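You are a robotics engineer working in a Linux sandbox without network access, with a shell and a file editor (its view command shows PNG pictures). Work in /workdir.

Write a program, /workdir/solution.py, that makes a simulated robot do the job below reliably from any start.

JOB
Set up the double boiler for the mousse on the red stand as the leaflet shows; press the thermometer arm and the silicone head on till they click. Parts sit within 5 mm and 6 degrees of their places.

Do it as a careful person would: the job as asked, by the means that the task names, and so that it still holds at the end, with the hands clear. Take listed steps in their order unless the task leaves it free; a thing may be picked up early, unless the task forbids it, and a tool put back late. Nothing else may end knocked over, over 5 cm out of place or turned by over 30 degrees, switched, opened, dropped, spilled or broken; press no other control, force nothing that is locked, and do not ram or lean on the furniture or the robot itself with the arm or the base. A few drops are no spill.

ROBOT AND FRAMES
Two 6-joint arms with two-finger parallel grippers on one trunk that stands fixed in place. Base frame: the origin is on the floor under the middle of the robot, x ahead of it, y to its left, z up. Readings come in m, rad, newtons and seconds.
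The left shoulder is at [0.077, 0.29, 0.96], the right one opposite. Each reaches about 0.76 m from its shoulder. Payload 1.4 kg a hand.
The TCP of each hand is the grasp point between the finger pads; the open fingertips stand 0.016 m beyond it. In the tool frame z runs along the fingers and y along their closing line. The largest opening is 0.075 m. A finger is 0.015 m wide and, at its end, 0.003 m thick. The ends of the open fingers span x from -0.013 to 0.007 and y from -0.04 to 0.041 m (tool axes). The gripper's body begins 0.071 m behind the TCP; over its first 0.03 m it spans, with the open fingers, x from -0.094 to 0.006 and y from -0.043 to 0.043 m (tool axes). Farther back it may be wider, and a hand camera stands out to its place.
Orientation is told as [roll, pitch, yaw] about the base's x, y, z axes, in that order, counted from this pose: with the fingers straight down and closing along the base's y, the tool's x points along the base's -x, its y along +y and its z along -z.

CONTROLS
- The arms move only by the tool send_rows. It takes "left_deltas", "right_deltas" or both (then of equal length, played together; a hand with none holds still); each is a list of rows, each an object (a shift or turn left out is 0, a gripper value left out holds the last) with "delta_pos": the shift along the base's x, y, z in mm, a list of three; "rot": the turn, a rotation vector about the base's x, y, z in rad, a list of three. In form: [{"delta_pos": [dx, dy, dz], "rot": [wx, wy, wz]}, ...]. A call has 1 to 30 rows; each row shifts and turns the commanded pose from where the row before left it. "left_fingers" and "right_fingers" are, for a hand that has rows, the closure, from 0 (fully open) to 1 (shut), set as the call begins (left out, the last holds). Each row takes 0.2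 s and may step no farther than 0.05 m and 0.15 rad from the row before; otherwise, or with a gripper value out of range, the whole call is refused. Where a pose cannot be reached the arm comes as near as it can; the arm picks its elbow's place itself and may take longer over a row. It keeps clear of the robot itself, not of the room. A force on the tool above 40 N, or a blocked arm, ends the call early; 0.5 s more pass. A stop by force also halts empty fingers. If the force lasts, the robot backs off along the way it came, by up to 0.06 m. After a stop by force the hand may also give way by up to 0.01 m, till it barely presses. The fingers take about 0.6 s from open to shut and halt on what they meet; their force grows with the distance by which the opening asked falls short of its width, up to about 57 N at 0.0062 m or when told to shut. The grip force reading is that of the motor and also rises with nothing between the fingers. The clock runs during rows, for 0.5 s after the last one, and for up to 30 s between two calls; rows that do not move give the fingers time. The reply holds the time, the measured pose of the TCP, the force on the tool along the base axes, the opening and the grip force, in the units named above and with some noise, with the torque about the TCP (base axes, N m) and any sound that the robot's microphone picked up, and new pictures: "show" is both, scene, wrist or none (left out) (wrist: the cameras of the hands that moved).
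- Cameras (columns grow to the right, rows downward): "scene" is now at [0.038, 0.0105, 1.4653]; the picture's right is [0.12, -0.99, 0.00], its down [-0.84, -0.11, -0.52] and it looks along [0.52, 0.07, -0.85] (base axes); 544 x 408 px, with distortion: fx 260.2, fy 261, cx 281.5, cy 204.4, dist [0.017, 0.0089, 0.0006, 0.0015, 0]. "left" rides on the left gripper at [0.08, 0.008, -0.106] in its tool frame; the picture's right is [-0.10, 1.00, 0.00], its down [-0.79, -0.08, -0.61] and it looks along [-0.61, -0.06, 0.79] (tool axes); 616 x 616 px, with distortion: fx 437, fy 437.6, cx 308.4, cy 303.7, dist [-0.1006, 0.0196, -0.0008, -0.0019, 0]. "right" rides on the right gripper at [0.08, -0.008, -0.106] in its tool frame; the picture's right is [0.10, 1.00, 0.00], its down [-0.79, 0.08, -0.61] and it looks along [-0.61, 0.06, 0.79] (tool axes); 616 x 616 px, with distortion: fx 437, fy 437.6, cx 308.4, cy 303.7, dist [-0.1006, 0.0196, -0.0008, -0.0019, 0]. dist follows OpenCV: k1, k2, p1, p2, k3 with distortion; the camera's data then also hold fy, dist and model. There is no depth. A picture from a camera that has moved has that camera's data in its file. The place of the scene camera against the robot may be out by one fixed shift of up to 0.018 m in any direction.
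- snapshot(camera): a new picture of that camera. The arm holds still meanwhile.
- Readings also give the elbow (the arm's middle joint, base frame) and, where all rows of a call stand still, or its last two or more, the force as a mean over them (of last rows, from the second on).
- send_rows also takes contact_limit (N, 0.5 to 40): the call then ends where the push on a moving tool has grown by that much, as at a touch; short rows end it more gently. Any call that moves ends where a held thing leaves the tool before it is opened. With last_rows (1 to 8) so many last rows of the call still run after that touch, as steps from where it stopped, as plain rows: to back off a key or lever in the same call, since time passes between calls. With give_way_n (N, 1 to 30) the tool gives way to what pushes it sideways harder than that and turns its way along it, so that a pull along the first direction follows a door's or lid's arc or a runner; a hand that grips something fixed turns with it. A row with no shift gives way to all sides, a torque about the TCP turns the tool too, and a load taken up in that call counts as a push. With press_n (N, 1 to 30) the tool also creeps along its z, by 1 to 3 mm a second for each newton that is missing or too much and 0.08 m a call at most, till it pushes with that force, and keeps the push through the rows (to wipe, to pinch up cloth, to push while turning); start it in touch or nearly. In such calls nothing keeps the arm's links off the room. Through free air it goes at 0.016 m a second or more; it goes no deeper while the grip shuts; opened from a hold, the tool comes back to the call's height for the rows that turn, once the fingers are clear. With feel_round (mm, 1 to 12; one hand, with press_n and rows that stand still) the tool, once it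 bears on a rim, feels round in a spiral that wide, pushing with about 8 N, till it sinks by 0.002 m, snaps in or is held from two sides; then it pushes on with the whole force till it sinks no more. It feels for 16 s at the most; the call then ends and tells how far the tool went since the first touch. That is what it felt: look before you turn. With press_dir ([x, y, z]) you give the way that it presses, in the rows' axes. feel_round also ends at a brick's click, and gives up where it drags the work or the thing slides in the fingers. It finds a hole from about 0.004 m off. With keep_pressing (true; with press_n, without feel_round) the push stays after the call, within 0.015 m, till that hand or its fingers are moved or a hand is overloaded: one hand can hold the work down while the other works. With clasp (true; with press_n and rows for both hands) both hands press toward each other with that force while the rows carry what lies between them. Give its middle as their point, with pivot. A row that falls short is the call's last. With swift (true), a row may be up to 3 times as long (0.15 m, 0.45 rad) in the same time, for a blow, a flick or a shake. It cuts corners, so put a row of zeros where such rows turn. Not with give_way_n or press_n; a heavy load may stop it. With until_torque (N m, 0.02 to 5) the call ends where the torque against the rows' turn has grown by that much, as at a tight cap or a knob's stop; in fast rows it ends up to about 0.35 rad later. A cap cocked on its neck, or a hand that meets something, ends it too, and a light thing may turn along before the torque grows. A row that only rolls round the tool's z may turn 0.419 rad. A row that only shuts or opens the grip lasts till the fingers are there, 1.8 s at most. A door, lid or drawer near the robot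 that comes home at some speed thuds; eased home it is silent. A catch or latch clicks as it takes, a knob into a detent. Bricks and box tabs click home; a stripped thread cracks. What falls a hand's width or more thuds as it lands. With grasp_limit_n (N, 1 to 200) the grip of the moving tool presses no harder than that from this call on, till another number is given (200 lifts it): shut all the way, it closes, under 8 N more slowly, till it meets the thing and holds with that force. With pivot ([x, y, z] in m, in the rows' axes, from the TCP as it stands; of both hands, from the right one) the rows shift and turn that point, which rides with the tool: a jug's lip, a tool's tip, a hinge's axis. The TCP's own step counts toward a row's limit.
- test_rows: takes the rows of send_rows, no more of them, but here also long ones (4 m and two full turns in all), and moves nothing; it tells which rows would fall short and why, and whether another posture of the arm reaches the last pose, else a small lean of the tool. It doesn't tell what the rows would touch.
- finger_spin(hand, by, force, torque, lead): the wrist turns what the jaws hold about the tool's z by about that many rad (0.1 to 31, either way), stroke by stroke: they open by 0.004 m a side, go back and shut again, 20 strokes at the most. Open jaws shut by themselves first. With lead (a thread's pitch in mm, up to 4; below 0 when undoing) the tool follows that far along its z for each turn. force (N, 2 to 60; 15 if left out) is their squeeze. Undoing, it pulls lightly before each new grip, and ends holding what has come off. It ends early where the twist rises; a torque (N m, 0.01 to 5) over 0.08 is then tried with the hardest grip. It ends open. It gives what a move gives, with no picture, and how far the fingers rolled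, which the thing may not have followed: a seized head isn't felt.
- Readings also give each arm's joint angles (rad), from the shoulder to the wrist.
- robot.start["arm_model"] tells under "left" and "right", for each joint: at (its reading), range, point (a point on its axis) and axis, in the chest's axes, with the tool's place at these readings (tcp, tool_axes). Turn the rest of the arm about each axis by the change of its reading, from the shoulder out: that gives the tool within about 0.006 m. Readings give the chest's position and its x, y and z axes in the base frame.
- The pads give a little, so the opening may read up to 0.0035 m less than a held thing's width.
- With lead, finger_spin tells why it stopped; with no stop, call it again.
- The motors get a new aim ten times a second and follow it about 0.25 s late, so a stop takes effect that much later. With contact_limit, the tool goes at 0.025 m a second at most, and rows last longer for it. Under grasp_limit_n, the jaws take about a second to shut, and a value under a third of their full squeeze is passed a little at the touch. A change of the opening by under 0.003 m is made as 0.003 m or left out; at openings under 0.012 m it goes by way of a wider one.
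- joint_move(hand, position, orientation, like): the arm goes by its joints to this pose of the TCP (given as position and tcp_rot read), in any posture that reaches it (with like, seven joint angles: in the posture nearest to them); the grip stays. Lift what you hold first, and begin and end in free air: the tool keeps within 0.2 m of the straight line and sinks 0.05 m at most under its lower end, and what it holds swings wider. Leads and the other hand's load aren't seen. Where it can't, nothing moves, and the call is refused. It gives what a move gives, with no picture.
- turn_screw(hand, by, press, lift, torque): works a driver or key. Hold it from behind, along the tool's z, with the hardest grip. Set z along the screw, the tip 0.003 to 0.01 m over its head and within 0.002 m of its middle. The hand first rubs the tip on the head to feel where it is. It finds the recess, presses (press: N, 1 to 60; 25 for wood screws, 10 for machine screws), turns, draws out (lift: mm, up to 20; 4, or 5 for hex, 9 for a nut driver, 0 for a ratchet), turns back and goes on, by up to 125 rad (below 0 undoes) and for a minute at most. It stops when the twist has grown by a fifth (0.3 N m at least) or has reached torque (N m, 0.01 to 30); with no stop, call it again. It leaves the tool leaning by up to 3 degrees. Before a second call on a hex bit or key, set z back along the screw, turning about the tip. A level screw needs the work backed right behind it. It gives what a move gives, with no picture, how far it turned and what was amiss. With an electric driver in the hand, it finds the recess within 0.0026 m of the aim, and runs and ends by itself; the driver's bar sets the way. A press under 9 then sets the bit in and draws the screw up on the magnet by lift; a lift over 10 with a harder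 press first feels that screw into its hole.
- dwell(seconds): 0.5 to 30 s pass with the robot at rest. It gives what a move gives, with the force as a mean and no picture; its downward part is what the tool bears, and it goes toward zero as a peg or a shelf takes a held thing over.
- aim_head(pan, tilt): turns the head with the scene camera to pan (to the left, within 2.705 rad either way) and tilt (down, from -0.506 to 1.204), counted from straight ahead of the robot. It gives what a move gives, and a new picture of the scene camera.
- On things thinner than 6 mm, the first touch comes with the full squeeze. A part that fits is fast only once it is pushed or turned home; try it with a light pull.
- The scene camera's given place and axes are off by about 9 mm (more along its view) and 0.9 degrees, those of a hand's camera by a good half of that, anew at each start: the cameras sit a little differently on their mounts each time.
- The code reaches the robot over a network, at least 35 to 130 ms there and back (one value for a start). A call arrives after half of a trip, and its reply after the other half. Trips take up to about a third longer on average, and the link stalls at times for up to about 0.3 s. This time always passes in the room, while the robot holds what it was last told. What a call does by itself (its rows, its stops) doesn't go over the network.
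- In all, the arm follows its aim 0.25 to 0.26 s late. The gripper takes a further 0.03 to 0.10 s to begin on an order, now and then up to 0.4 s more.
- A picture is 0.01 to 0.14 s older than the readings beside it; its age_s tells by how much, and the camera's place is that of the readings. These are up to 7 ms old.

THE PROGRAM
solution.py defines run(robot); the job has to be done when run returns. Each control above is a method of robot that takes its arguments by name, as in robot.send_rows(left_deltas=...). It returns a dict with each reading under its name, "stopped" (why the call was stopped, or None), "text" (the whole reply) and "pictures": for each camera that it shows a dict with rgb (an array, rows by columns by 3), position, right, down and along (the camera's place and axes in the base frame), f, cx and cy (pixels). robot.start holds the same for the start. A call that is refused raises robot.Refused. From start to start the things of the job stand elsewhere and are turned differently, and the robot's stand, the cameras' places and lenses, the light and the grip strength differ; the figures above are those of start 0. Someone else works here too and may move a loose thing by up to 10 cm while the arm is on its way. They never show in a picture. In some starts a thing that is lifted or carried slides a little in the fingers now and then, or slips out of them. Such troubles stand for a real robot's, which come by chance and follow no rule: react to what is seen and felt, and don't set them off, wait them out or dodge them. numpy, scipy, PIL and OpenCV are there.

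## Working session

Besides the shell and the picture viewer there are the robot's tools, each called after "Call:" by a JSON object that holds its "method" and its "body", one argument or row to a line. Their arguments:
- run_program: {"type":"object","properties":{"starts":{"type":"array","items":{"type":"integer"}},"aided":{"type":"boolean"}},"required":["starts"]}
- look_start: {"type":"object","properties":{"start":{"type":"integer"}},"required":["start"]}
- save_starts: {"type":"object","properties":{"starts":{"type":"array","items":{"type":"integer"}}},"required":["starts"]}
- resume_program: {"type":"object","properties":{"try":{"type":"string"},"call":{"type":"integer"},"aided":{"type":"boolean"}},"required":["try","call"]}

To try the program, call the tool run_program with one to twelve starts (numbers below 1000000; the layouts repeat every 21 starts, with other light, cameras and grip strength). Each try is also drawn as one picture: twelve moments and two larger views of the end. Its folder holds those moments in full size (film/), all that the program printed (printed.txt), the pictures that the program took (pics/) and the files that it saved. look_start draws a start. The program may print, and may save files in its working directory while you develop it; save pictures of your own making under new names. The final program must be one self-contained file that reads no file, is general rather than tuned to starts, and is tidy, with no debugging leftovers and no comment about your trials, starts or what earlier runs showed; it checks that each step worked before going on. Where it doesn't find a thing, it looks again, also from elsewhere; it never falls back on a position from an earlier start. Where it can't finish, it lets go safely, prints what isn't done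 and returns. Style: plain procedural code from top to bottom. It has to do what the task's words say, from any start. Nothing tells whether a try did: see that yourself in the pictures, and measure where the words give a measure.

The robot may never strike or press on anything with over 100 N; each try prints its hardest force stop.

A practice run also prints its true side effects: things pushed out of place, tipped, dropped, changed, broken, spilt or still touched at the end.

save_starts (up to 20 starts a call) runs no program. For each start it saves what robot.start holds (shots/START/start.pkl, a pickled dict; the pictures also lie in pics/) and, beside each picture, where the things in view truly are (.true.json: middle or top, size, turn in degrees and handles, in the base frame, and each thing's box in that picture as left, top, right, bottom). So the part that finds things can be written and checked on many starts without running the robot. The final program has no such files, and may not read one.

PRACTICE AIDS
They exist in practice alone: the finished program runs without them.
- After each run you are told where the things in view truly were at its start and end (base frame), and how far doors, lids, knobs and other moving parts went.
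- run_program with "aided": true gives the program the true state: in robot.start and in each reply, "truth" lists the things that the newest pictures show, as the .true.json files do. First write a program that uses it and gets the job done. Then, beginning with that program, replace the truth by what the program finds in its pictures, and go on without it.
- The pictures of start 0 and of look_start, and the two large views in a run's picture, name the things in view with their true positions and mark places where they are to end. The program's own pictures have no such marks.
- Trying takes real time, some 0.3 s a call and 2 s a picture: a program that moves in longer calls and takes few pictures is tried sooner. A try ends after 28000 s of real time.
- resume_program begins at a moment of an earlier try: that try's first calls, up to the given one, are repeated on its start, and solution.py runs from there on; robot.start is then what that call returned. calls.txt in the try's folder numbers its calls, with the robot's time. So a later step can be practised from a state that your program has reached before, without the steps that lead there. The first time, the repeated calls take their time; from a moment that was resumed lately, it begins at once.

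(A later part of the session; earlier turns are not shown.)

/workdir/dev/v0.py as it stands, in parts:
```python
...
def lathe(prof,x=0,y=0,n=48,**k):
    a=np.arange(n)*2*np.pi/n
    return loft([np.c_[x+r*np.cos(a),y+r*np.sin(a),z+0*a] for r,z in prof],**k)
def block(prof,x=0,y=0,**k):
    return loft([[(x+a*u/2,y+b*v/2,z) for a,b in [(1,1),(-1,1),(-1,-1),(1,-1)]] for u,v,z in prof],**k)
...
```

```bash
cd /workdir; cat dev/o1.py; echo -----; cat dev/b.py; echo ----; cat dev/mont.py; echo ----; cat dev/tab.py
```

```text
from v0 import *
from tab import truth
def G(p): return type('g',(),p)
def moved(m,R,t=(0,0,0)):
    E,S=m;E=E.copy();t=np.array(t)/1000
    for k in range(4): E[:,3*k:3*k+3]=E[:,3*k:3*k+3]@R.T
    E[:,:3]+=t;return E,[np.c_[s[:,:3]@R.T,s[:,3]-s[:,:3]@R.T@t] for s in S]
def tube(path,r,z,n=12):
    path=np.array(path,float);t=unit(np.gradient(path,axis=0));a=np.arange(n)*2*np.pi/n
    return loft([np.c_[p[0]-d[1]*r*np.cos(a),p[1]+d[0]*r*np.cos(a),z+r*np.sin(a)] for p,d in zip(path,t)],solid=False,crease=3)
def pot(p):
    g=G(p);c=[(g.hw-g.hc+g.hc*np.cos(a),g.hy-g.hc+g.hc*np.sin(a)) for a in np.linspace(0,np.pi/2,5)];half=[(g.hw,61)]+c;path=np.array(half+[(-x,y) for x,y in half[::-1]])
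    return join(lathe([(g.r-g.b,0),(g.r-.3*g.b,.3*g.b),(g.r,g.b),(g.r,g.z0)],n=72,crease=3),lathe([(g.ro,g.z0),(g.ro,72),(g.ri,72),(g.ri,g.z0)],n=72),tube(path,g.tr,g.hz),tube(-path,g.tr,g.hz))
def bowl(p):
    g=G(p);return join(lathe([(g.r0,0),(g.r1,g.z1),(g.r2,g.z2)],n=72,crease=3),lathe([(g.r2,g.z2),(g.r3,g.z3),(g.r4,g.z4)],n=72,crease=3),lathe([(g.ro,g.z4),(g.ro,g.zt),(g.ri,g.zt),(g.ri,g.z4)],n=72))
def cup(p):
    g=G(p);return lathe([(g.r-g.b,0),(g.r-.3*g.b,.3*g.b),(g.r,g.b),(g.ro,42),(g.ri,42),(g.ri,30)],crease=1)
def chunk(p):
    g=G(p);return block([(26,26,0),(g.t,g.t,g.h)],spacing=1.5)
def arm(p):
    g=G(p);return join(block([(g.w,67+g.e,0),(g.w,67+g.e,14)],0,(67-g.e)/2),lathe([(g.r,0),(g.r,14),(g.c,14),(2.5,11)],0,g.d,n=32),(lambda m:(m[0][m[0][:,2]>.0139],[]))(block([(g.s,g.s,10),(g.s,g.s,14)],solid=False)))
def therm(p):
    g=G(p);return join(lathe([(.5,0),(g.r,g.tip),(g.r,g.z0)],n=16,crease=1),lathe([(g.c,g.z0),(g.c,g.z1)],n=24),lathe([(g.R,g.z1),(g.R,g.z2)]))
def handle(p):
    g=G(p);return join(block([(g.t0,g.w0,0),(9,20,g.z0),(9,20,g.z1)]),block([(g.t,g.w,g.z1),(g.t,g.w,178-g.c),(g.t2,g.w2,178)]))
def head(p):
    g=G(p);return block([(g.t0,g.w0,0),(11,50,g.z0),(g.t1,50,g.z1),(g.t2,g.w2,g.z2),(g.t3,g.w3,76)])
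def beech(p):
    g=G(p);return join(block([(g.t0,g.w0,0),(6,g.w,g.z0),(6,g.w,g.z1)]),block([(6,g.w,g.z1),(g.t2,g.w2,g.z2),(g.t3,g.w3,g.z3),(g.t4,g.w4,230)]))
def rest(p):
    g=G(p);return join(block([(280,200,0),(280,200,g.h)],spacing=4),lathe([(g.r,g.h),(g.r,106),(5,106),(2.5,102)],g.x,g.y,n=32),*[block([(g.t,l,g.h),(g.t,l,20)],x,y) for x,y,l in[(g.x1,g.y1,g.l1),(g.x2,g.y1,g.l1),(g.x3,g.y3,g.l3),(g.x4,g.y3,g.l3)]])
def platter(p): return plate(60,180,p['r'],[(1,0),(0,1),(0,7),(1,8)],spacing=3,crease=1)
PAR=dict(pot=dict(r=65,b=5,z0=69,ro=69.5,ri=63,hw=23,hc=9,hy=90.5,tr=3,hz=58),bowl=dict(r0=46,r1=55,z1=8,r2=60,z2=32,r3=68,z3=37,r4=75,z4=62,ro=76.5,ri=72,zt=65.5),cup=dict(r=25.5,b=3,ro=26,ri=23),chunk=dict(t=21,h=16),
 arm=dict(w=18,e=8.5,r=10.5,c=5.5,d=75,s=8.6),therm=dict(r=2,tip=5,z0=97,c=4.5,z1=103,R=20,z2=114.5),handle=dict(t0=6,w0=15,z0=4,z1=156,t=4.5,w=12,c=4,t2=2.5,w2=8),head=dict(t0=10,w0=42,z0=5,t1=11,z1=35,t2=5,w2=49,z2=70,t3=3,w3=40),
 beech=dict(t0=4,w0=19,w=26,z0=5,z1=130,t2=6,w2=45,z2=180,t3=4,w3=48,z3=223,t4=3,w4=38),rest=dict(h=8,r=17,x=100,y=68,t=6,x1=50,x2=-70,y1=-42,l1=112,x3=-55,x4=-100,y3=62,l3=64),platter=dict(r=14))
NAME={'pot':'small steel pot','bowl':'small glass bowl','cup':'yolk cup','chunk':'chocolate chunk','arm':'thermometer arm','therm':'dial thermometer','handle':'spatula handle','head':'silicone head','beech':'beech spatula','rest':'utensil rest','platter':'chocolate platter'}
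def truepose(k,t):
    y=np.radians(t['yaw']);R=rz(y+np.pi/2);mid=np.array([0,0,t['size'][2]/2])
    if k in('handle','head','beech'): R=R@ry(np.pi/2)
    if k=='arm': mid[1]=.0385
    if k=='therm': R=rz(np.radians(96))@ry(np.radians(t['tilt']))
    return frame(t['centre']-R@mid,R)
def views():
    V=[]
    for r,cam,c in pics(6)[3:27]:
        e={'right':[0,-3.5,3.5,.5,.4,2.8],'left':[15,10,1,0,3.3,1.2]}[cam];Tt=tool_read(r,cam)
        V.append((1,c,cam,Tt@twist(np.r_[np.array(e[:3])/1000,np.radians(e[3:])])@inverse(Tt)@camT(c),Tt))
    D=pickle.load(open('cal.pkl','rb'));j=0
    for run in ['8_3','8_7','8_16']:
        for r,cam,c in pics(run):
            if cam=='scene': continue
            d=D[j];j+=1
            if d[6]>.75 and r[cam+'_width']>.07: V.append((int(run[2:]),c,cam,d[4]@inverse(d[5]),None))
    return V
if __name__=='__main__':
  V=views();ims=[]
  M0={h:prep(dict([v for v in V if v[2]==h][0][1]),h)['mask'] for h in SIDE}
  for k in sys.argv[1:]:
    p=PAR[k];build=globals()[k];M=build(p);cand=[]
    for s,c,cam,Tc,Tt in V:
        if k=='therm' and s!=1: continue
        for t in truth(s):
            if t['name']==NAME[k] and (k!='chunk' or t['tilt']==0):
                W=truepose(k,t);T0=inverse(Tc)@W;c['mask']=M0[cam];i,rim=visible(c,M,T0)
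                if len(i)>20: cand.append((linear(c,M[0][i],T0)[2].sum(),c,cam,T0,np.diag([.0012]*3+[.005,.005,.01])**2+(cov(inverse(Tt)@W,.003,.012) if s==1 else 0)+np.diag([.004,.004,0,.07,.07,0])**2*(k=='therm')))
    cand.sort(key=lambda x:-x[0]);cand=[(a,prep(dict(c),cam),cam,T0,C) for a,c,cam,T0,C in cand[:16 if k in('pot','bowl') else 8 if k!='therm' else 4]]
    for it in range(2):
        M=build(p);obs=[[c,fine(c,M,coarse(c,M,T0,C)[0],T0,C)[0],T0,C] for _,c,cam,T0,C in cand]
        print(k);fitdims(build,p,obs,list(p),iters=(8,6,5,4,3,3) if it==0 else (4,3,3,2,2,2),prior=2)
    M=build(p)
    for o in obs[:3]:
        i,_=visible(o[0],M,o[1]);u=project(o[0],apply(o[1],M[0][i,:3]));ims.append(draw(o[0],[(M,o[1])],z=float(np.clip(460/np.ptp(u,axis=0).max(),.82,5)),crop=500))
  grid(ims,3)
-----
import pickle, time
import cv2
import numpy as np
from scipy.spatial.transform import Rotation as Rot
np.set_printoptions(precision=4,suppress=True,linewidth=200)
R0=np.diag([-1.,1,-1])
def pose(r,h):
    return np.array(r[h+'_position']), Rot.from_euler('xyz',r[h+'_tcp_rot']).as_matrix()@R0
def rpy(*a): return Rot.from_euler('xyz',a).as_matrix()@R0
def rv(R): return Rot.from_matrix(R).as_rotvec()
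def rot(v): return Rot.from_rotvec(v).as_matrix()
CMD={}
LOG=[]
def go(robot,h,p,R,step=0.04,turn=0.14,hold=0,**kw):
    p=np.array(p,float)
    p0,Ra=CMD[h]
    d=p-p0;w=rv(R@Ra.T)
    n=int(max(np.linalg.norm(d)/step,np.linalg.norm(w)/turn))+1
    rows=[{'delta_pos':list(d*1000/n),'rot':list(w/n)}]*n+[{'delta_pos':[0,0,0]}]*hold
    for i in range(0,len(rows),30):
        r=robot.send_rows(**{h+'_deltas':rows[i:i+30]},**kw)
        if r['stopped']: print('STOP',r['stopped']);break
    CMD[h]=(p,R)
    pm,Rm=pose(r,h)
    print(h,'t',r['t'],'cmd',p,'err',(pm-p)*1000,np.degrees(rv(Rm@R.T)),'F',r[h+'_contact_force'],'q',r[h+'_joint angles'])
    LOG.append(r)
    return r
def begin(robot):
    for h in ['left','right']: CMD[h]=pose(robot.start,h)
    LOG.append(robot.start)
def end():
    pickle.dump(LOG,open('log.pkl','wb'))
SIDE={'left':1.,'right':-1.}
QLO=np.array([-2.58,-1.536,0.035,-1.536,0.035,-2.059]);QHI=np.array([3.02,2.059,3.054,1.536,3.107,2.059])
L2=0.264;L3=np.hypot(0.06,0.245);B3=np.arctan2(0.06,0.245)
def rx(a):c,s=np.cos(a),np.sin(a);return np.array([[1,0,0],[0,c,-s],[0,s,c]])
def ry(a):c,s=np.cos(a),np.sin(a);return np.array([[c,0,s],[0,1,0],[-s,0,c]])
def rz(a):c,s=np.cos(a),np.sin(a);return np.array([[c,-s,0],[s,c,0],[0,0,1]])
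def fk(h,q):
    s=SIDE[h]
    R=rz(-s*q[0]);p=np.array([0.06,0.3*s,0.96])+R@[0.02,0,0]
    R=R@ry(q[1]);p=p+R@[0,0,0.264]
    R=R@ry(q[2]);p=p+R@[-0.06,0,0.245]
    R=R@ry(q[3]);p=p+R@[0,0,0.074]
    R=R@rx(-s*(q[4]-np.pi/2))@rz(-s*q[5]);p=p+R@[0.044,0,0.1663]
    return p,R
def ik(h,p,R):
    s=SIDE[h]
    W=p-R@[0.044,0,0.1663]-[0.06,0.3*s,0.96]
    a=np.arctan2(W[1],W[0]);M=rz(-a)@R
    pitch=np.arctan2(M[0,2],M[2,2])%(2*np.pi);b=-np.arcsin(np.clip(M[1,2],-1,1));c=np.arctan2(M[1,0],M[1,1])
    u=np.hypot(W[0],W[1])-0.02-0.074*np.sin(pitch);v=W[2]-0.074*np.cos(pitch)
    k=(u*u+v*v-L2*L2-L3*L3)/(2*L2*L3)
    if abs(k)>1: return None
    e=np.arccos(k);q2=np.arctan2(u,v)-np.arctan2(L3*np.sin(e),L2+L3*np.cos(e))
    q=np.array([-s*a,q2,e+B3,pitch-q2-e-B3,np.pi/2-s*b,-s*c])
    return q
def ok(q,m=0.05): return q is not None and (q>QLO+m).all() and (q<QHI-m).all() and q[2]>0.5
def qof(r,h): return np.delete(r[h+'_joint angles'],2)
def look_pose(h,target,dist,pitch,yaw,roll=0.,off=0.3):
    R=rz(yaw)@ry(-pitch)@R0@rz(roll)
    d=R@np.array([-np.sin(off),0,np.cos(off)])
    c=np.array(target)-d*dist
    return c-R@[0.08,0.008*SIDE[h],-0.106],R
----
import sys,pickle,cv2,numpy as np,glob
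def pics(run):
    L=pickle.load(open(glob.glob('/workdir/runs/%03d_start%s/log.pkl'%(int(str(run).split('_')[0]),(str(run).split('_')+['*'])[1]))[0],'rb'))
    return [(r,c,p) for r in L for c,p in r['pictures'].items()]
def grid(ims,n,name='/workdir/dev/v.jpg',scale=1):
    H=max(m.shape[0] for m in ims);W=max(m.shape[1] for m in ims)
    ims=[cv2.copyMakeBorder(m,0,H-m.shape[0],0,W-m.shape[1],0) for m in ims]
    while len(ims)%n: ims.append(ims[0]*0)
    g=np.vstack([np.hstack(ims[i:i+n]) for i in range(0,len(ims),n)])
    if scale!=1: g=cv2.resize(g,None,fx=scale,fy=scale,interpolation=cv2.INTER_AREA if scale<1 else cv2.INTER_CUBIC)
    cv2.imwrite(name,g[:,:,::-1],[1,92])
if __name__=='__main__':
    P=pics(sys.argv[1]);ims=[]
    for i in eval(sys.argv[2]):
        r,c,p=P[i];m=np.ascontiguousarray(p['rgb'] if c=='scene' else p['rgb'][::-1,::-1])
        m=(255*(m/255.)**0.7).astype('uint8')
        cv2.putText(m,f"{i} {c} {r.get('tag','')}",(5,25),0,0.7,(255,255,0),2);ims.append(m)
    grid(ims,int(sys.argv[3]),scale=float(sys.argv[4]) if len(sys.argv)>4 else 1,name=sys.argv[5] if len(sys.argv)>5 else '/workdir/dev/v.jpg');print(len(P))
----
import json,collections
def truth(s):
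    T={}
    for c in ['scene','left','right']:
        for t in json.load(open(f'/workdir/shots/{s}/pics/000_{c}.true.json'))['things']:
            T[(t['name'],tuple(t['centre']))]=t
    return list(T.values())
if __name__=='__main__':
    D=collections.defaultdict(list)
    for s in range(23):
        for t in truth(s): D[t['name']].append((s,t))
    for n,l in D.items():
        print(n, set(tuple(t['size']) for s,t in l))
        print('   '+' | '.join(f"{s}:{int(t['centre'][0]*1000)},{int(t['centre'][1]*1000)},{int(t['centre'][2]*1000)} y{int(t.get('yaw',0))}"+(f" t{t['tilt']}" if t.get('tilt') else '') for s,t in l))
```

```bash
cd /workdir/dev; time python3 o1.py arm therm handle head; cat m4.py m5.py f2.py
```

```text
arm
[0.93 0.9  0.93 0.95 0.84 0.91 0.87 0.74]
w=17.63(0.1), e=8.88(0.2), r=10.34(0.1), c=5.94(0.1), d=75.29(0.1), s=7.97(0.2)
arm
[0.92 0.89 0.93 0.95 0.85 0.91 0.86 0.73]
w=17.66(0.1), e=8.89(0.2), r=10.33(0.1), c=5.95(0.1), d=75.36(0.2), s=7.97(0.2)
therm
[0.68 0.61 0.84 0.57]
r=1.54(0.1), tip=2.99(1.5), z0=99.20(0.8), c=4.47(0.3), z1=104.29(0.8), R=19.32(0.2), z2=114.10(0.8)
therm
[0.7  0.62 0.82 0.63]
r=1.51(0.1), tip=1.10(1.6), z0=98.74(0.8), c=4.83(0.3), z1=103.88(0.8), R=19.42(0.2), z2=113.53(0.8)
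handle
[0.92 0.92 0.93 0.97 0.86 0.94 0.9  0.87]
t0=5.68(0.3), w0=13.96(0.4), z0=6.29(0.5), z1=155.68(0.3), t=3.96(0.3), w=12.69(0.2), c=5.09(0.5), t2=1.57(0.8), w2=7.96(0.6)
handle
[0.93 0.92 0.93 0.89 0.87 0.93 0.89 0.9 ]
t0=5.70(0.3), w0=13.96(0.5), z0=5.88(0.6), z1=155.82(0.3), t=3.92(0.3), w=12.70(0.2), c=5.22(0.6), t2=1.27(0.9), w2=8.23(0.6)
head
[1.   0.99 1.   0.96 0.99 0.98 0.79 0.99]
t0=11.07(0.2), w0=39.62(0.3), z0=5.12(0.1), t1=11.34(0.2), z1=44.72(1.2), t2=5.16(0.4), w2=50.29(0.2), z2=67.74(0.3), t3=3.63(0.5), w3=39.76(0.4)
head
[1.   0.99 1.   0.94 0.99 0.98 0.78 0.99]
t0=11.09(0.2), w0=39.67(0.3), z0=5.15(0.2), t1=11.29(0.2), z1=45.50(1.2), t2=5.10(0.4), w2=50.28(0.2), z2=67.77(0.4), t3=3.66(0.5), w3=39.75(0.4)
from v0 import *
p=dict(h=7,cr=22,cl=40,py=82.5,ri=66.5,rc=68,ro=72.5,rh=13,ty=-27.5,tr=7,sh=149.5,pw=8,cx=-40,cy=-97.5,ci=27.5,cc=29,co=33,sx=52,ay=-67.5,by=-132.5,aw=34.6,at=14.6,bw=28.6,bt=17.6,st=49,wall=2,pc=1.2,pch=2,lx=170,ly=340,rd=1.5,sd=2,w2=4)
def plate2(lx,ly,rs,prof,n=8,**k):
    return loft([[(a*(lx/2-r)+(r-d)*np.cos(t),b*(ly/2-r)+(r-d)*np.sin(t),z) for i,((a,b),r) in enumerate(zip([(1,1),(-1,1),(-1,-1),(1,-1)],rs)) for t in np.linspace(i,i+1,n)*np.pi/2] for d,z in prof],**k)
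def stand(p):
    g=type('g',(),p)
    return join(plate2(g.lx,g.ly,[g.cl,g.cl,g.cr,g.cr],[(1,0),(0,1),(0,g.h-1),(1,g.h)],spacing=4,crease=1),
     lathe([(g.ro,g.h),(g.ro,g.rh),(g.rc,g.rh),(g.ri,g.rh-g.rd),(g.ri,g.h)],0,g.py,n=96,solid=False),lathe([(g.co,g.h),(g.co,g.rh),(g.cc,g.rh),(g.ci,g.rh-g.rd),(g.ci,g.h)],g.cx,g.cy,solid=False),
     lathe([(g.tr,g.h),(g.tr,g.sh)],0,g.ty,n=24),block([(g.pw,g.pw,g.sh),(g.pw,g.pw,163-g.pch),(g.pw-2*g.pc,g.pw-2*g.pc,163)],0,g.ty),
     *[block([(t,w,g.h),(t,w,g.st),(t-2*g.wall,w-2*g.wall,g.st),(t-2*g.w2,w-2*g.w2,g.st-g.sd)],g.sx,y) for t,w,y in[(g.at,g.aw,g.ay),(g.bt,g.bw,g.by)]])
def stand2(p):
    E,S=stand(p);k=(abs(E[:,2]-p['h']/1000)<1e-5)&(E[:,12]>0);E=E[~k];return E,S
if __name__=='__main__':
  D=[]
  for run,S in [('8_3',(.523,.042)),('8_7',(.477,.028)),('8_16',(.423,.142))]:
    for r,cam,c in pics(run):
        if cam!='scene': D.append((run,r,cam,c,frame([*S,.74])))
  def fit(d,M):
    run,r,cam,c,S=d;prep(c,cam);T0=inverse(camT(c))@S;G=inverse(tool_read(r,cam))@S;C=cov(G,.008,.04)
    T,s=max([coarse(c,M,coarse(c,M,T0,C)[0],C/9) for _ in range(2)],key=lambda x:x[1]);T,q,H=fine(c,M,T,T0,C);return [c,T,T0,C],q,H
  M=stand2(p);obs=[]
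  for d in D[::2]:
    if d[1][d[2]+'_width']>.07:
        o,q,H=fit(d,M);o[0]=dict(o[0]);del o[0]['far']
        if q>.7: obs.append(o)
        for k in('far','feat'): d[3].pop(k)
  fitdims(stand2,p,obs,[k for k in p if k not in('py',)],iters=(2,2,2,1.5,1.5,1.5,1.5,1.5));del obs
  M=stand2(p);out=[]
  for d in D:
    o,q,H=fit(d,M);out.append((d[0],{k:v for k,v in d[1].items() if k!='pictures'},d[2],camT(d[3]),d[4],o[1],q,H))
    for k in('far','feat'): d[3].pop(k)
  print(np.array([o[6] for o in out]));pickle.dump(out,open('cal.pkl','wb'))
from v0 import *
from scipy.optimize import least_squares
D=pickle.load(open('cal.pkl','rb'))
def grav(h,q):
    P,A,T=joint_frames(h,q)
    pts=[(P[1]+P[2])/2,(P[2]+P[3])/2,(P[3]+P[4])/2-SIDE[h]*-A[4]*0,P[4],apply(T,[-.04,0,-.09])];m=[1.47,.98,.47,.40,.75];first=[1,2,3,4,5]
    return np.array([sum(A[j]@np.cross(p-P[j],[0,0,-9.81*mm]) for p,mm,f in zip(pts,m,first) if f>=j) for j in range(6)])
for run in ['8_3','8_7','8_16']:
 for h in SIDE:
  O=[d for d in D if d[0]==run and d[2]==h]
  Q=[joints_for(h,tool_read(d[1],h)) for d in O];dirn=[np.zeros(6)]+[np.sign(b-a) for a,b in zip(Q,Q[1:])];G=[grav(h,q) for q in Q]
  mount=inverse(tool_read(O[0][1],h))@O[0][3]
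  def err(x):
    E=[]
    for d,q,s,g in zip(O,Q,dirn,G):
        tool=forward(h,q+x[:6]+x[12:18]*g+x[18:24]*s+x[24:30]*np.tanh(g/.05));Tc=tool@twist(x[6:12])@mount;S=d[4]@twist([x[30],x[31],0,0,0,x[32]])
        e=untwist(inverse(d[5])@inverse(Tc)@S);E.append(adjoint(inverse(tool)@S)@e)
    return np.array(E)[[d[6]>.62 for d in O]]
  for name,free in [('off',list(range(5))),('+sag',[0,1,2,3,4,13,14,15,16,17]),('+play',[0,1,2,3,4,13,14,15,16,17,18,19,20,21,22,23,25,27,28,29])]:
    free=free+[6,7,8,9,10,11,30,31,32];pr=np.r_[[.03]*6,[.004]*3,[.03]*3,[.02]*6,[.01]*12,.0005,.0005,.005][free]
    def full(y): x=np.zeros(33);x[free]=y;return x
    s=least_squares(lambda y:np.r_[(err(full(y))/([.001]*3+[.004]*3)).ravel(),y/pr],np.zeros(len(free)),x_scale=pr,loss='soft_l1',max_nfev=12);x=full(s.x);E=err(x)
    np.set_printoptions(precision=1)
    print(run,h,name,len(E),'rms',np.median(abs(E),0)*1480, *(['\n   off',x[:5]*1000,'tool',x[6:12]*1000,'sag',x[13:18]*1000,'\n   dir',x[18:24]*1000,'gplay',x[[25,27,28,29]]*1000] if name=='+play' else []))
from v0 import *
p=dict(f0=5.07,b0=-52.26,i0=1.33,o0=21.24,z1=-9.5,f1=5.3,b1=-28.3,i1=.9,o1=6.6,z2=1.91,b2=-19.05,f3=4.3,b3=-0.5,o3=2.3,i3=0,z3=15.3)
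def fingers(p,w):
    g=type('g',(),p);f=(g.z2-g.z1)/(g.z3-g.z1)
    rows=[(-45,g.f0,g.b0,g.i0,g.o0),(g.z1,g.f1,g.b1,g.i1,g.o1),(g.z2,g.f1+(g.f3-g.f1)*f,g.b2,g.i1+(g.i3-g.i1)*f,g.o1+(g.o3-g.o1)*f),(g.z3,g.f3,g.b3,g.i3,g.o3)]
    out=[]
    for s in(1,-1):
        E,S=loft([[(x,s*(w*500+y),z) for x,y in [(f,o),(b,min(o,i+3)),(b,i),(f,i)][::s]] for z,f,b,i,o in rows],spacing=1,crease=3)
        E[:,13]*=np.where(E[:,2]>.01,3,1);out.append((E[E[:,2]>-.04],S))
    return join(*out)
def lite(c,cam):
    prep(c,cam);c['mask'][:]=0;c['mask'][450:]=1;return c
G=[]
for run in ['8_3','8_7','8_16']:
    P=pics(run)
    for h in SIDE:
        V=[(lite(c,cam),r[h+'_width'],inverse(camT(c))@tool_read(r,h)) for k,(r,cam,c) in enumerate(P) if cam==h and (.01<r[h+"_width"]<.07 or k%8==5)]
        for v in V[1:]: del v[0]['far']
        G.append(V)
C=np.diag([.004]*3+[.006]*3)**2;Ts=[]
def init(V):
    c,w,T0=V[0];Cc=cov(T0,.004,.006);M=fingers(p,w);T=max([fine(c,M,coarse(c,M,T0@twist(np.linalg.cholesky(Cc)@RNG.normal(size=6)),Cc)[0],T0,Cc,reaches=(6,4,3,2,2,2)) for _ in range(8)],key=lambda x:x[1])[0];del c['far'];Ts.append([T,T0,Cc])
for V in G: init(V)
for s in range(23):
    r=pickle.load(open(f'../shots/{s}/start.pkl','rb'))
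    for h in SIDE: c=r['pictures'][h];G.append([(lite(c,h),r[h+'_width'],inverse(camT(c))@tool_read(r,h))]);init(G[-1])
free=list(p);nf=len(free)
for reach in (6,5,4,3,3,2,2,2,2,2,2,2):
    H=np.zeros((nf+6*len(G),)*2);g=np.zeros(len(H));H[:nf,:nf]=np.eye(nf)/4;R=[]
    for j,V in enumerate(G):
        T,T0,C=Ts[j];sl=slice(nf+6*j,nf+6*j+6);Ci=np.linalg.inv(C);H[sl,sl]+=Ci;g[sl]-=Ci@untwist(inverse(T0)@T)
        for c,wd,_ in V:
            M=fingers(p,wd);Ms=[fingers({**p,k:p[k]+1e-4},wd)[0] for k in free]
            i,rim=visible(c,M,T);u,n,w,J=linear(c,M[0][i],T);J=np.einsum('ni,nij->nj',n,J);e,ok=edges_at(c,u,n,reach);e=np.where(ok,e,9)
            A=np.zeros((len(i),len(H)));A[:,sl]=J
            for k in range(nf):
                if len(Ms[k])==len(M[0]): A[:,k]=(J[:,:3]*(Ms[k][i,:3]-M[0][i,:3])).sum(1)/1e-4
            W=ok*w/5/(1+(e/(reach*.5))**2)**2;H+=A.T@(A*W[:,None]);g+=A.T@(W*e);R.append((w*(abs(e)<.7)).sum()/w.sum())
    d=np.linalg.solve(H,g)
    for k,f in enumerate(free): p[f]+=d[k]
    for j,o in enumerate(Ts): o[0]=o[0]@twist(d[nf+6*j:nf+6*j+6])
sd=np.sqrt(np.diag(np.linalg.inv(H)));print(np.percentile(R,[0,10,50,90]));print(', '.join(f'{k}={p[k]:.2f}({sd[i]:.1f})' for i,k in enumerate(free)))
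E=np.array([untwist(T0@inverse(T)) for T,T0,_ in Ts])*1000;print(E[:6],E.mean(0),E.std(0),sd[nf:nf+6]*1000,sd[-6:]*1000)
grid([draw(c,[(fingers(p,w),Ts[1][0])],z=2)[300:800,200:1050] for c,w,_ in G[1][:4]],2)
real	0m4.340s
user	0m5.746s
sys	0m0.435s
```

View /workdir/dev/v.jpg

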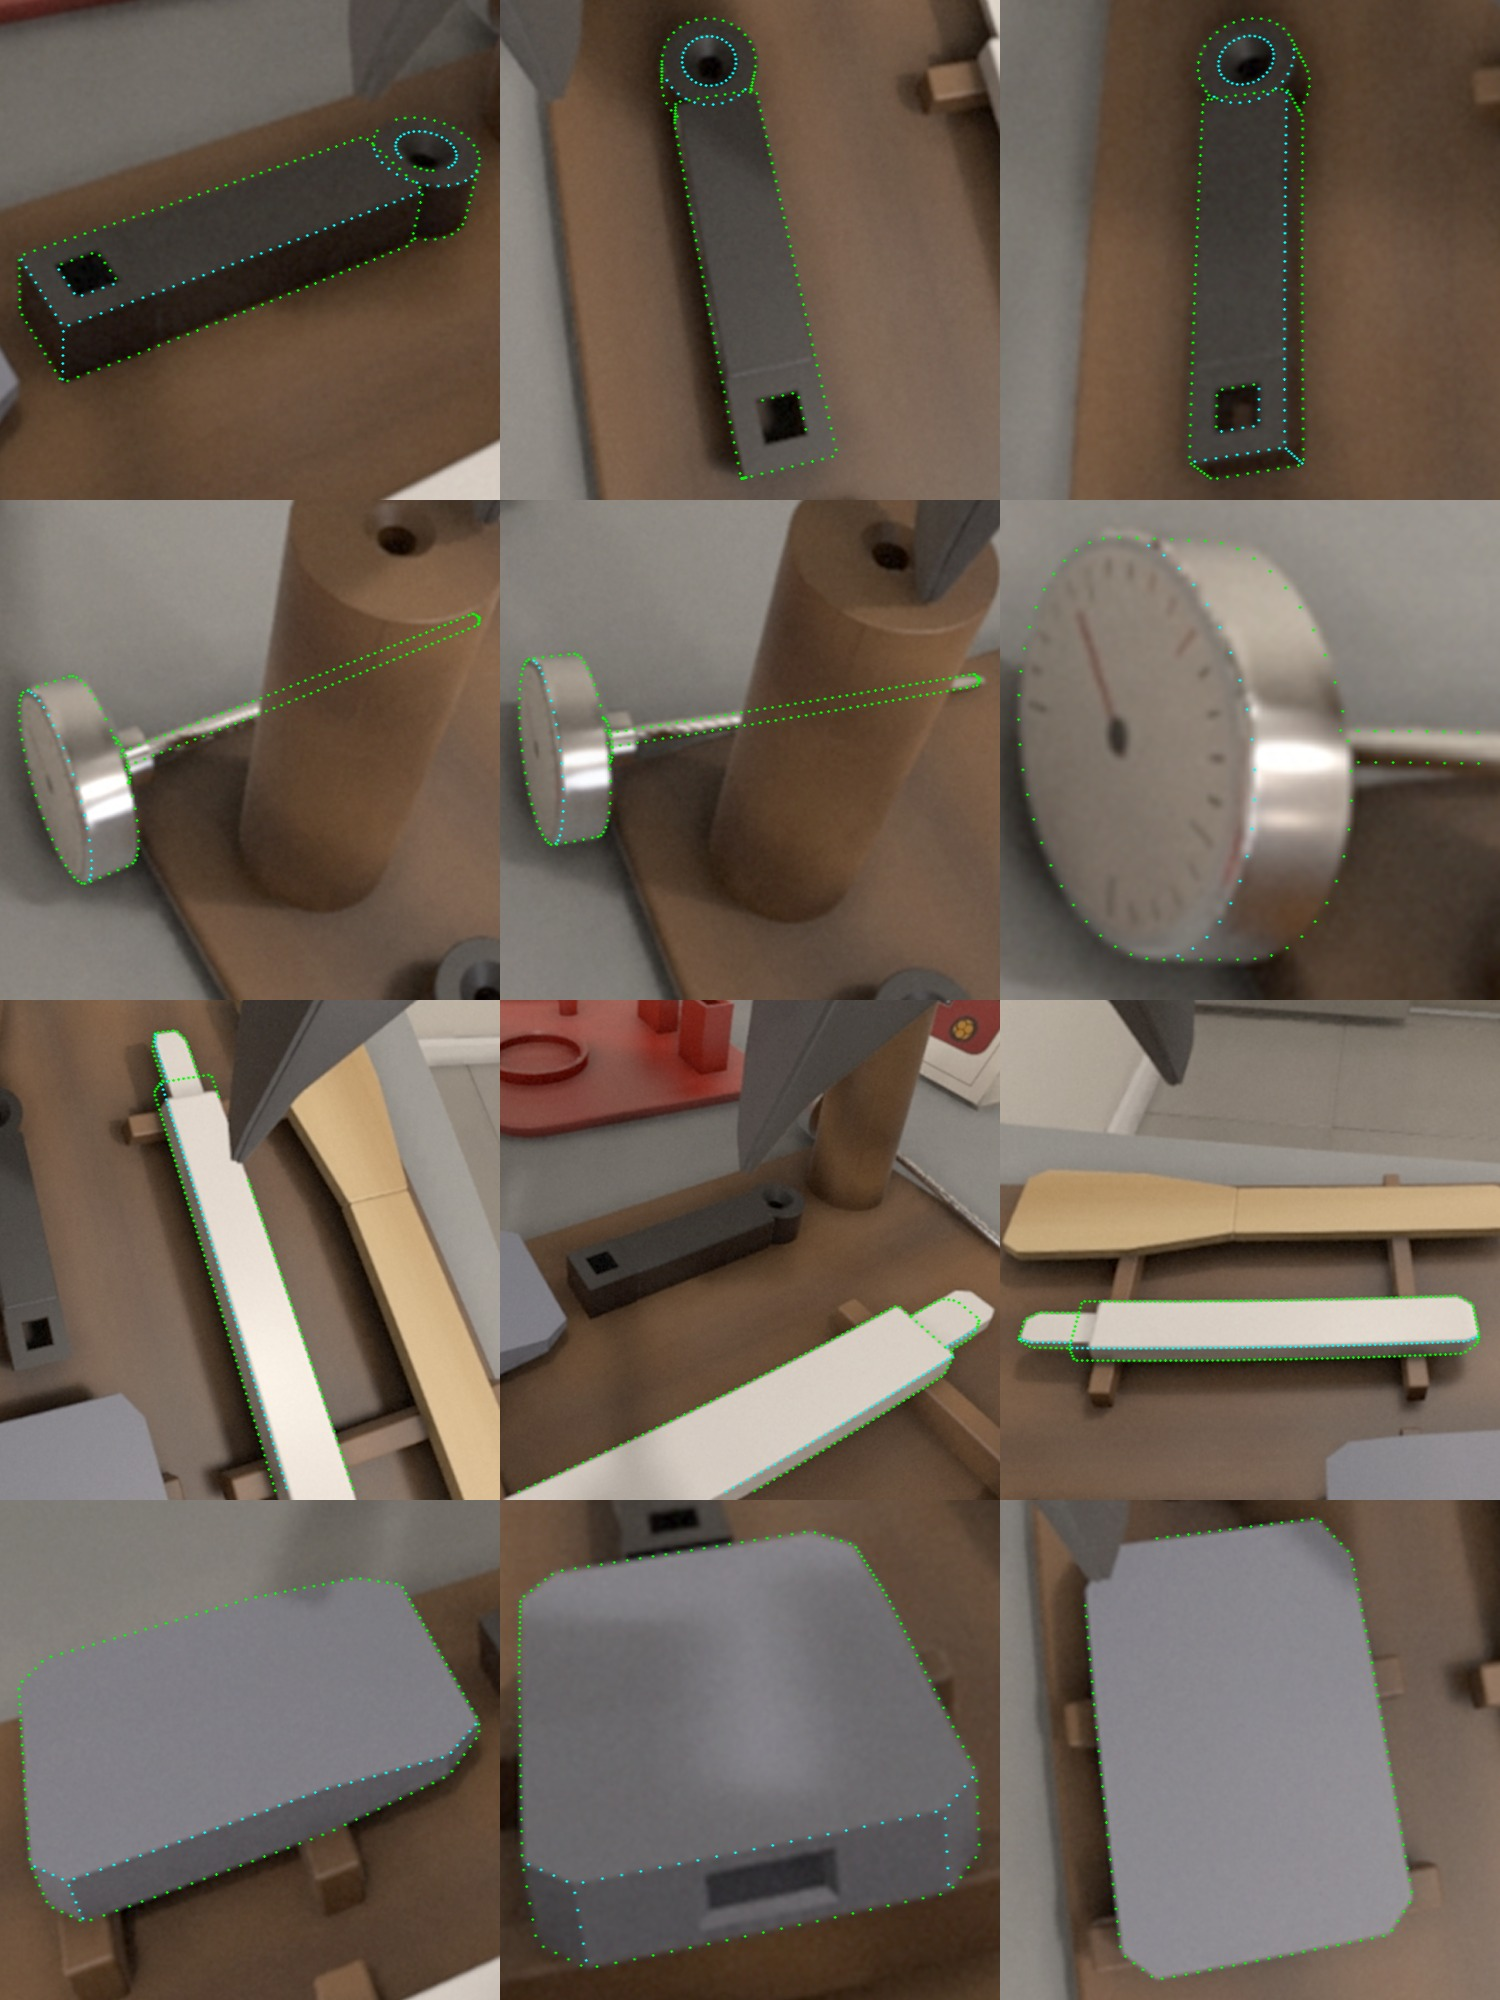

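```bash
cd /workdir/dev; python3 - <<'E'
import re
s=open('o1.py').read()
s=s.replace("handle=dict(t0=6,w0=15,z0=4,z1=156,t=4.5,w=12,c=4,t2=2.5,w2=8)","handle=dict(t0=5.7,w0=14,z0=6,z1=150,t=4,w=12.5,c=5,t2=2,w2=8)")
s=s.replace("return block([(26,26,0),(g.t,g.t,g.h)],spacing=1.5)","return block([(26,26,0),(26,26,g.b),(g.t,g.t,g.h)],spacing=1.5)").replace("chunk=dict(t=21,h=16)","chunk=dict(t=21,h=16,b=4)")
s=s.replace("pot=dict(r=65,b=5,z0=69,ro=69.5,ri=63,hw=23,hc=9,hy=90.5,tr=3,hz=58)","pot=dict(r=65,b=7,z0=69,ri=63,hw=23,hc=9,tr=3,hz=58)").replace("g.hy-g.hc+","93.5-g.tr-g.hc+").replace("lathe([(g.ro,g.z0),(g.ro,72),(g.ri,72)","lathe([(69.5,g.z0),(69.5,72),(g.ri,72)")
open('o1.py','w').write(s)
E
python3 o1.py handle beech chunk pot
```

```text
handle
[0.97 0.98 0.97 0.95 0.99 0.97 0.92 0.97]
t0=5.65(0.3), w0=13.93(0.4), z0=6.35(0.5), z1=149.11(0.3), t=3.97(0.3), w=12.67(0.1), c=5.34(0.5), t2=2.09(0.7), w2=8.07(0.5)
handle
[0.93 0.97 0.97 0.97 0.96 0.95 0.9  0.94]
t0=5.68(0.3), w0=13.85(0.5), z0=6.29(0.5), z1=148.71(0.3), t=3.93(0.3), w=12.69(0.1), c=5.75(0.6), t2=1.45(0.7), w2=8.18(0.6)
beech
[0.77 0.97 0.98 0.97 0.94 0.89 0.95 0.89]
t0=5.62(0.4), w0=17.62(0.5), w=25.87(0.1), z0=6.02(0.3), z1=129.98(0.3), t2=5.44(0.3), w2=44.40(0.3), z2=174.26(0.8), t3=5.44(0.6), w3=48.46(0.3), z3=221.87(0.6), t4=6.05(1.0), w4=37.33(0.7)
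beech
[0.76 0.97 0.98 0.97 0.94 0.89 0.94 0.98]
t0=5.62(0.4), w0=17.48(0.6), w=25.86(0.1), z0=6.17(0.4), z1=129.83(0.3), t2=5.41(0.3), w2=44.49(0.3), z2=174.18(0.8), t3=5.45(0.6), w3=48.52(0.3), z3=221.68(0.6), t4=5.94(1.0), w4=37.52(0.7)
chunk
[0.93 0.9  0.64 0.89 0.88 0.84 0.91 0.78]
t=20.85(0.1), h=15.06(0.2), b=5.35(0.5)
chunk
[0.91 0.96 0.64 0.9  0.89 0.84 0.88 0.79]
t=20.76(0.1), h=15.03(0.2), b=4.90(0.5)
pot
[0.61 0.86 0.83 0.86 0.77 0.78 0.78 0.82 0.82 0.68 0.81 0.74 0.72 0.81 0.62 0.78]
r=64.91(0.1), b=8.89(0.2), z0=71.86(0.1), ri=62.04(0.0), hw=22.11(0.1), hc=12.04(0.2), tr=2.64(0.0), hz=57.05(0.1)
pot
[0.69 0.67 0.86 0.84 0.74 0.76 0.76 0.84 0.85 0.68 0.76 0.69 0.56 0.74 0.59 0.7 ]
r=64.61(0.1), b=7.19(0.2), z0=71.53(0.1), ri=62.20(0.1), hw=22.00(0.1), hc=13.24(0.2), tr=2.66(0.0), hz=56.51(0.1)
```

View /workdir/dev/v.jpg

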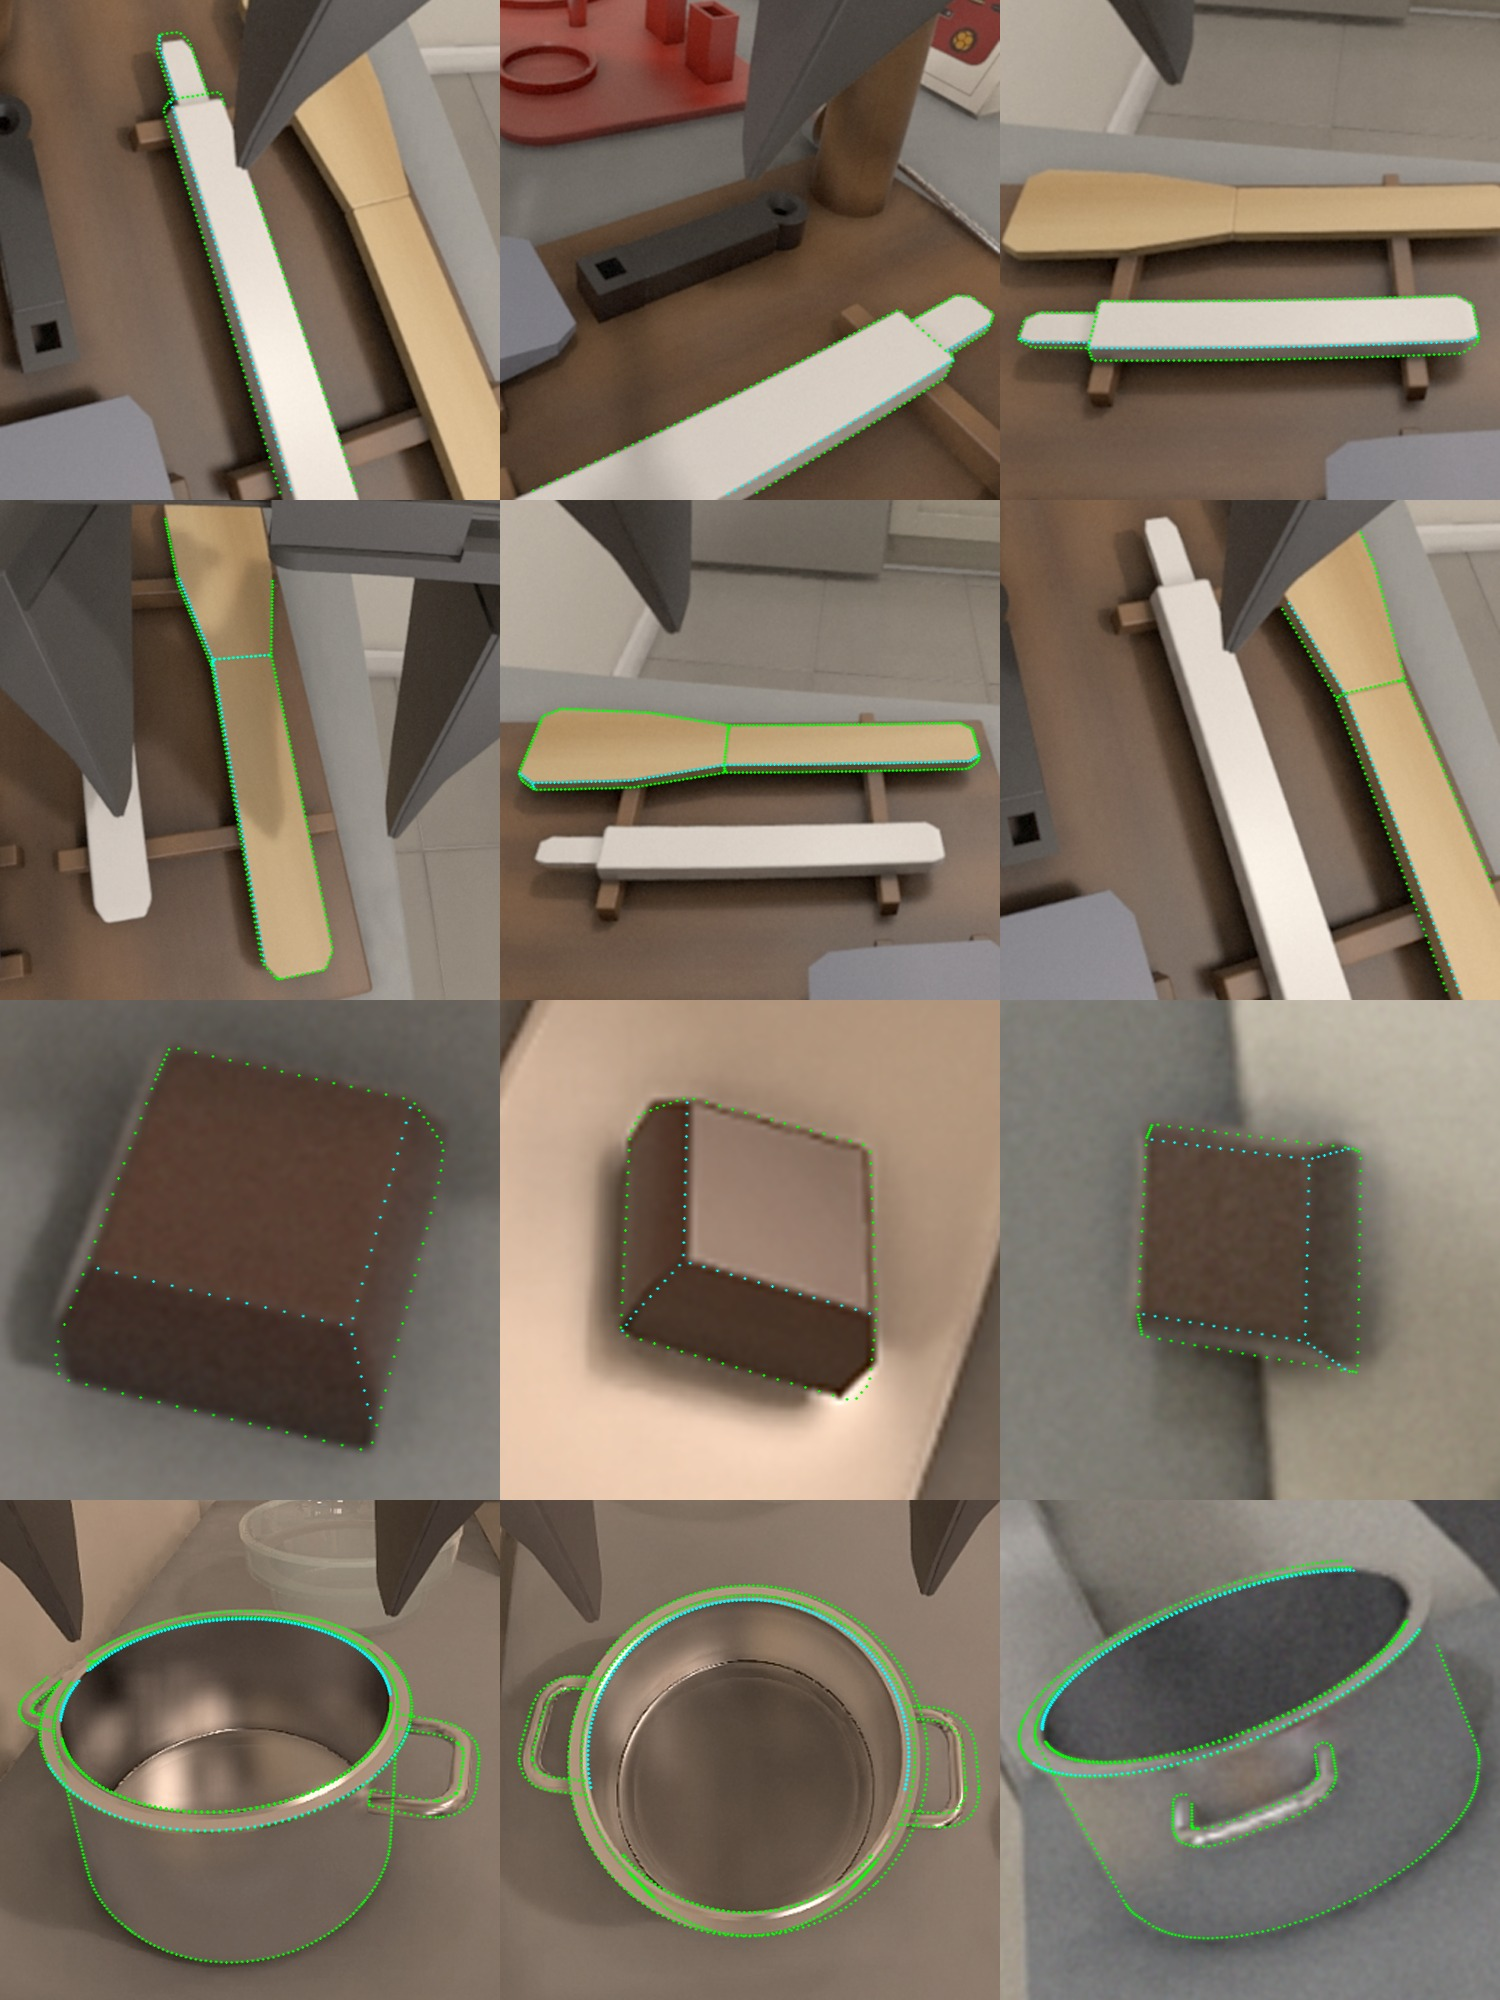

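```bash
cd /workdir/dev; python3 - <<'E'
s=open('o1.py').read()
s=s.replace("178-g.c","g.L-g.c").replace("g.w2,178)","g.w2,g.L)").replace("z1=150,t=4,","z1=148,L=176,t=4,")
s=s.replace("93.5-g.tr-g.hc+","g.hy-g.hc+").replace("lathe([(69.5,g.z0),(69.5,72),(g.ri,72),(g.ri,g.z0)],n=72)","lathe([(g.ro,g.z0),(g.ro,g.zt),(g.ri,g.zt),(g.ri,g.z0)],n=72)").replace("pot=dict(r=65,b=7,z0=69,ri=63,hw=23,hc=9,tr=3,hz=58)","pot=dict(r=64,b=6,z0=68,zt=71,ro=67.2,ri=60.6,hw=22,hc=10,hy=87,tr=3,hz=57)")
open('o1.py','w').write(s)
E
python3 o1.py handle pot rest platter
```

```text
handle
[0.97 0.98 0.95 0.97 0.97 0.97 0.92 0.98]
t0=5.70(0.3), w0=14.00(0.4), z0=6.28(0.5), z1=148.68(0.5), L=177.08(0.6), t=3.94(0.3), w=12.66(0.1), c=4.92(0.5), t2=3.07(0.7), w2=8.14(0.5)
handle
[0.94 0.97 0.9  0.96 0.95 0.97 0.91 0.97]
t0=5.70(0.3), w0=13.97(0.5), z0=5.91(0.6), z1=148.26(0.5), L=176.46(0.6), t=3.92(0.3), w=12.67(0.1), c=4.74(0.6), t2=3.43(0.8), w2=8.18(0.6)
pot
[0.57 0.57 0.69 0.81 0.74 0.71 0.71 0.77 0.8  0.78 0.77 0.8  0.71 0.76 0.71 0.78]
r=64.70(0.1), b=7.68(0.5), z0=68.36(0.3), zt=70.75(0.3), ro=65.31(0.1), ri=60.54(0.1), hw=21.58(0.1), hc=11.32(0.2), hy=87.37(0.2), tr=2.59(0.0), hz=55.06(0.3)
pot
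[0.62 0.66 0.76 0.82 0.75 0.72 0.8  0.77 0.8  0.86 0.77 0.8  0.75 0.79 0.73 0.78]
r=64.55(0.1), b=7.54(0.5), z0=67.76(0.3), zt=71.07(0.3), ro=64.25(0.1), ri=60.56(0.1), hw=21.51(0.1), hc=11.11(0.3), hy=86.90(0.2), tr=2.46(0.0), hz=55.09(0.3)
rest
[0.52 0.4  0.61 0.44 0.55 0.46 0.32 0.68]
h=8.42(0.1), r=17.09(0.1), x=101.19(0.2), y=68.16(0.1), t=7.01(0.1), x1=50.74(0.1), x2=-69.89(0.1), y1=-41.39(0.1), l1=110.62(0.2), x3=-54.34(0.1), x4=-100.49(0.1), y3=62.18(0.1), l3=64.48(0.2)
rest
[0.5  0.43 0.61 0.55 0.49 0.5  0.33 0.67]
h=8.64(0.1), r=17.10(0.1), x=101.96(0.2), y=67.95(0.1), t=7.70(0.1), x1=51.90(0.1), x2=-69.60(0.1), y1=-41.69(0.1), l1=110.05(0.3), x3=-53.68(0.1), x4=-100.28(0.1), y3=62.23(0.1), l3=64.88(0.2)
platter
[0.88 0.8  0.97 0.93 0.96 0.96 0.92 0.74]
r=12.52(0.3)
platter
[0.86 0.78 0.97 0.93 0.96 0.92 0.92 0.74]
r=12.51(0.3)
```

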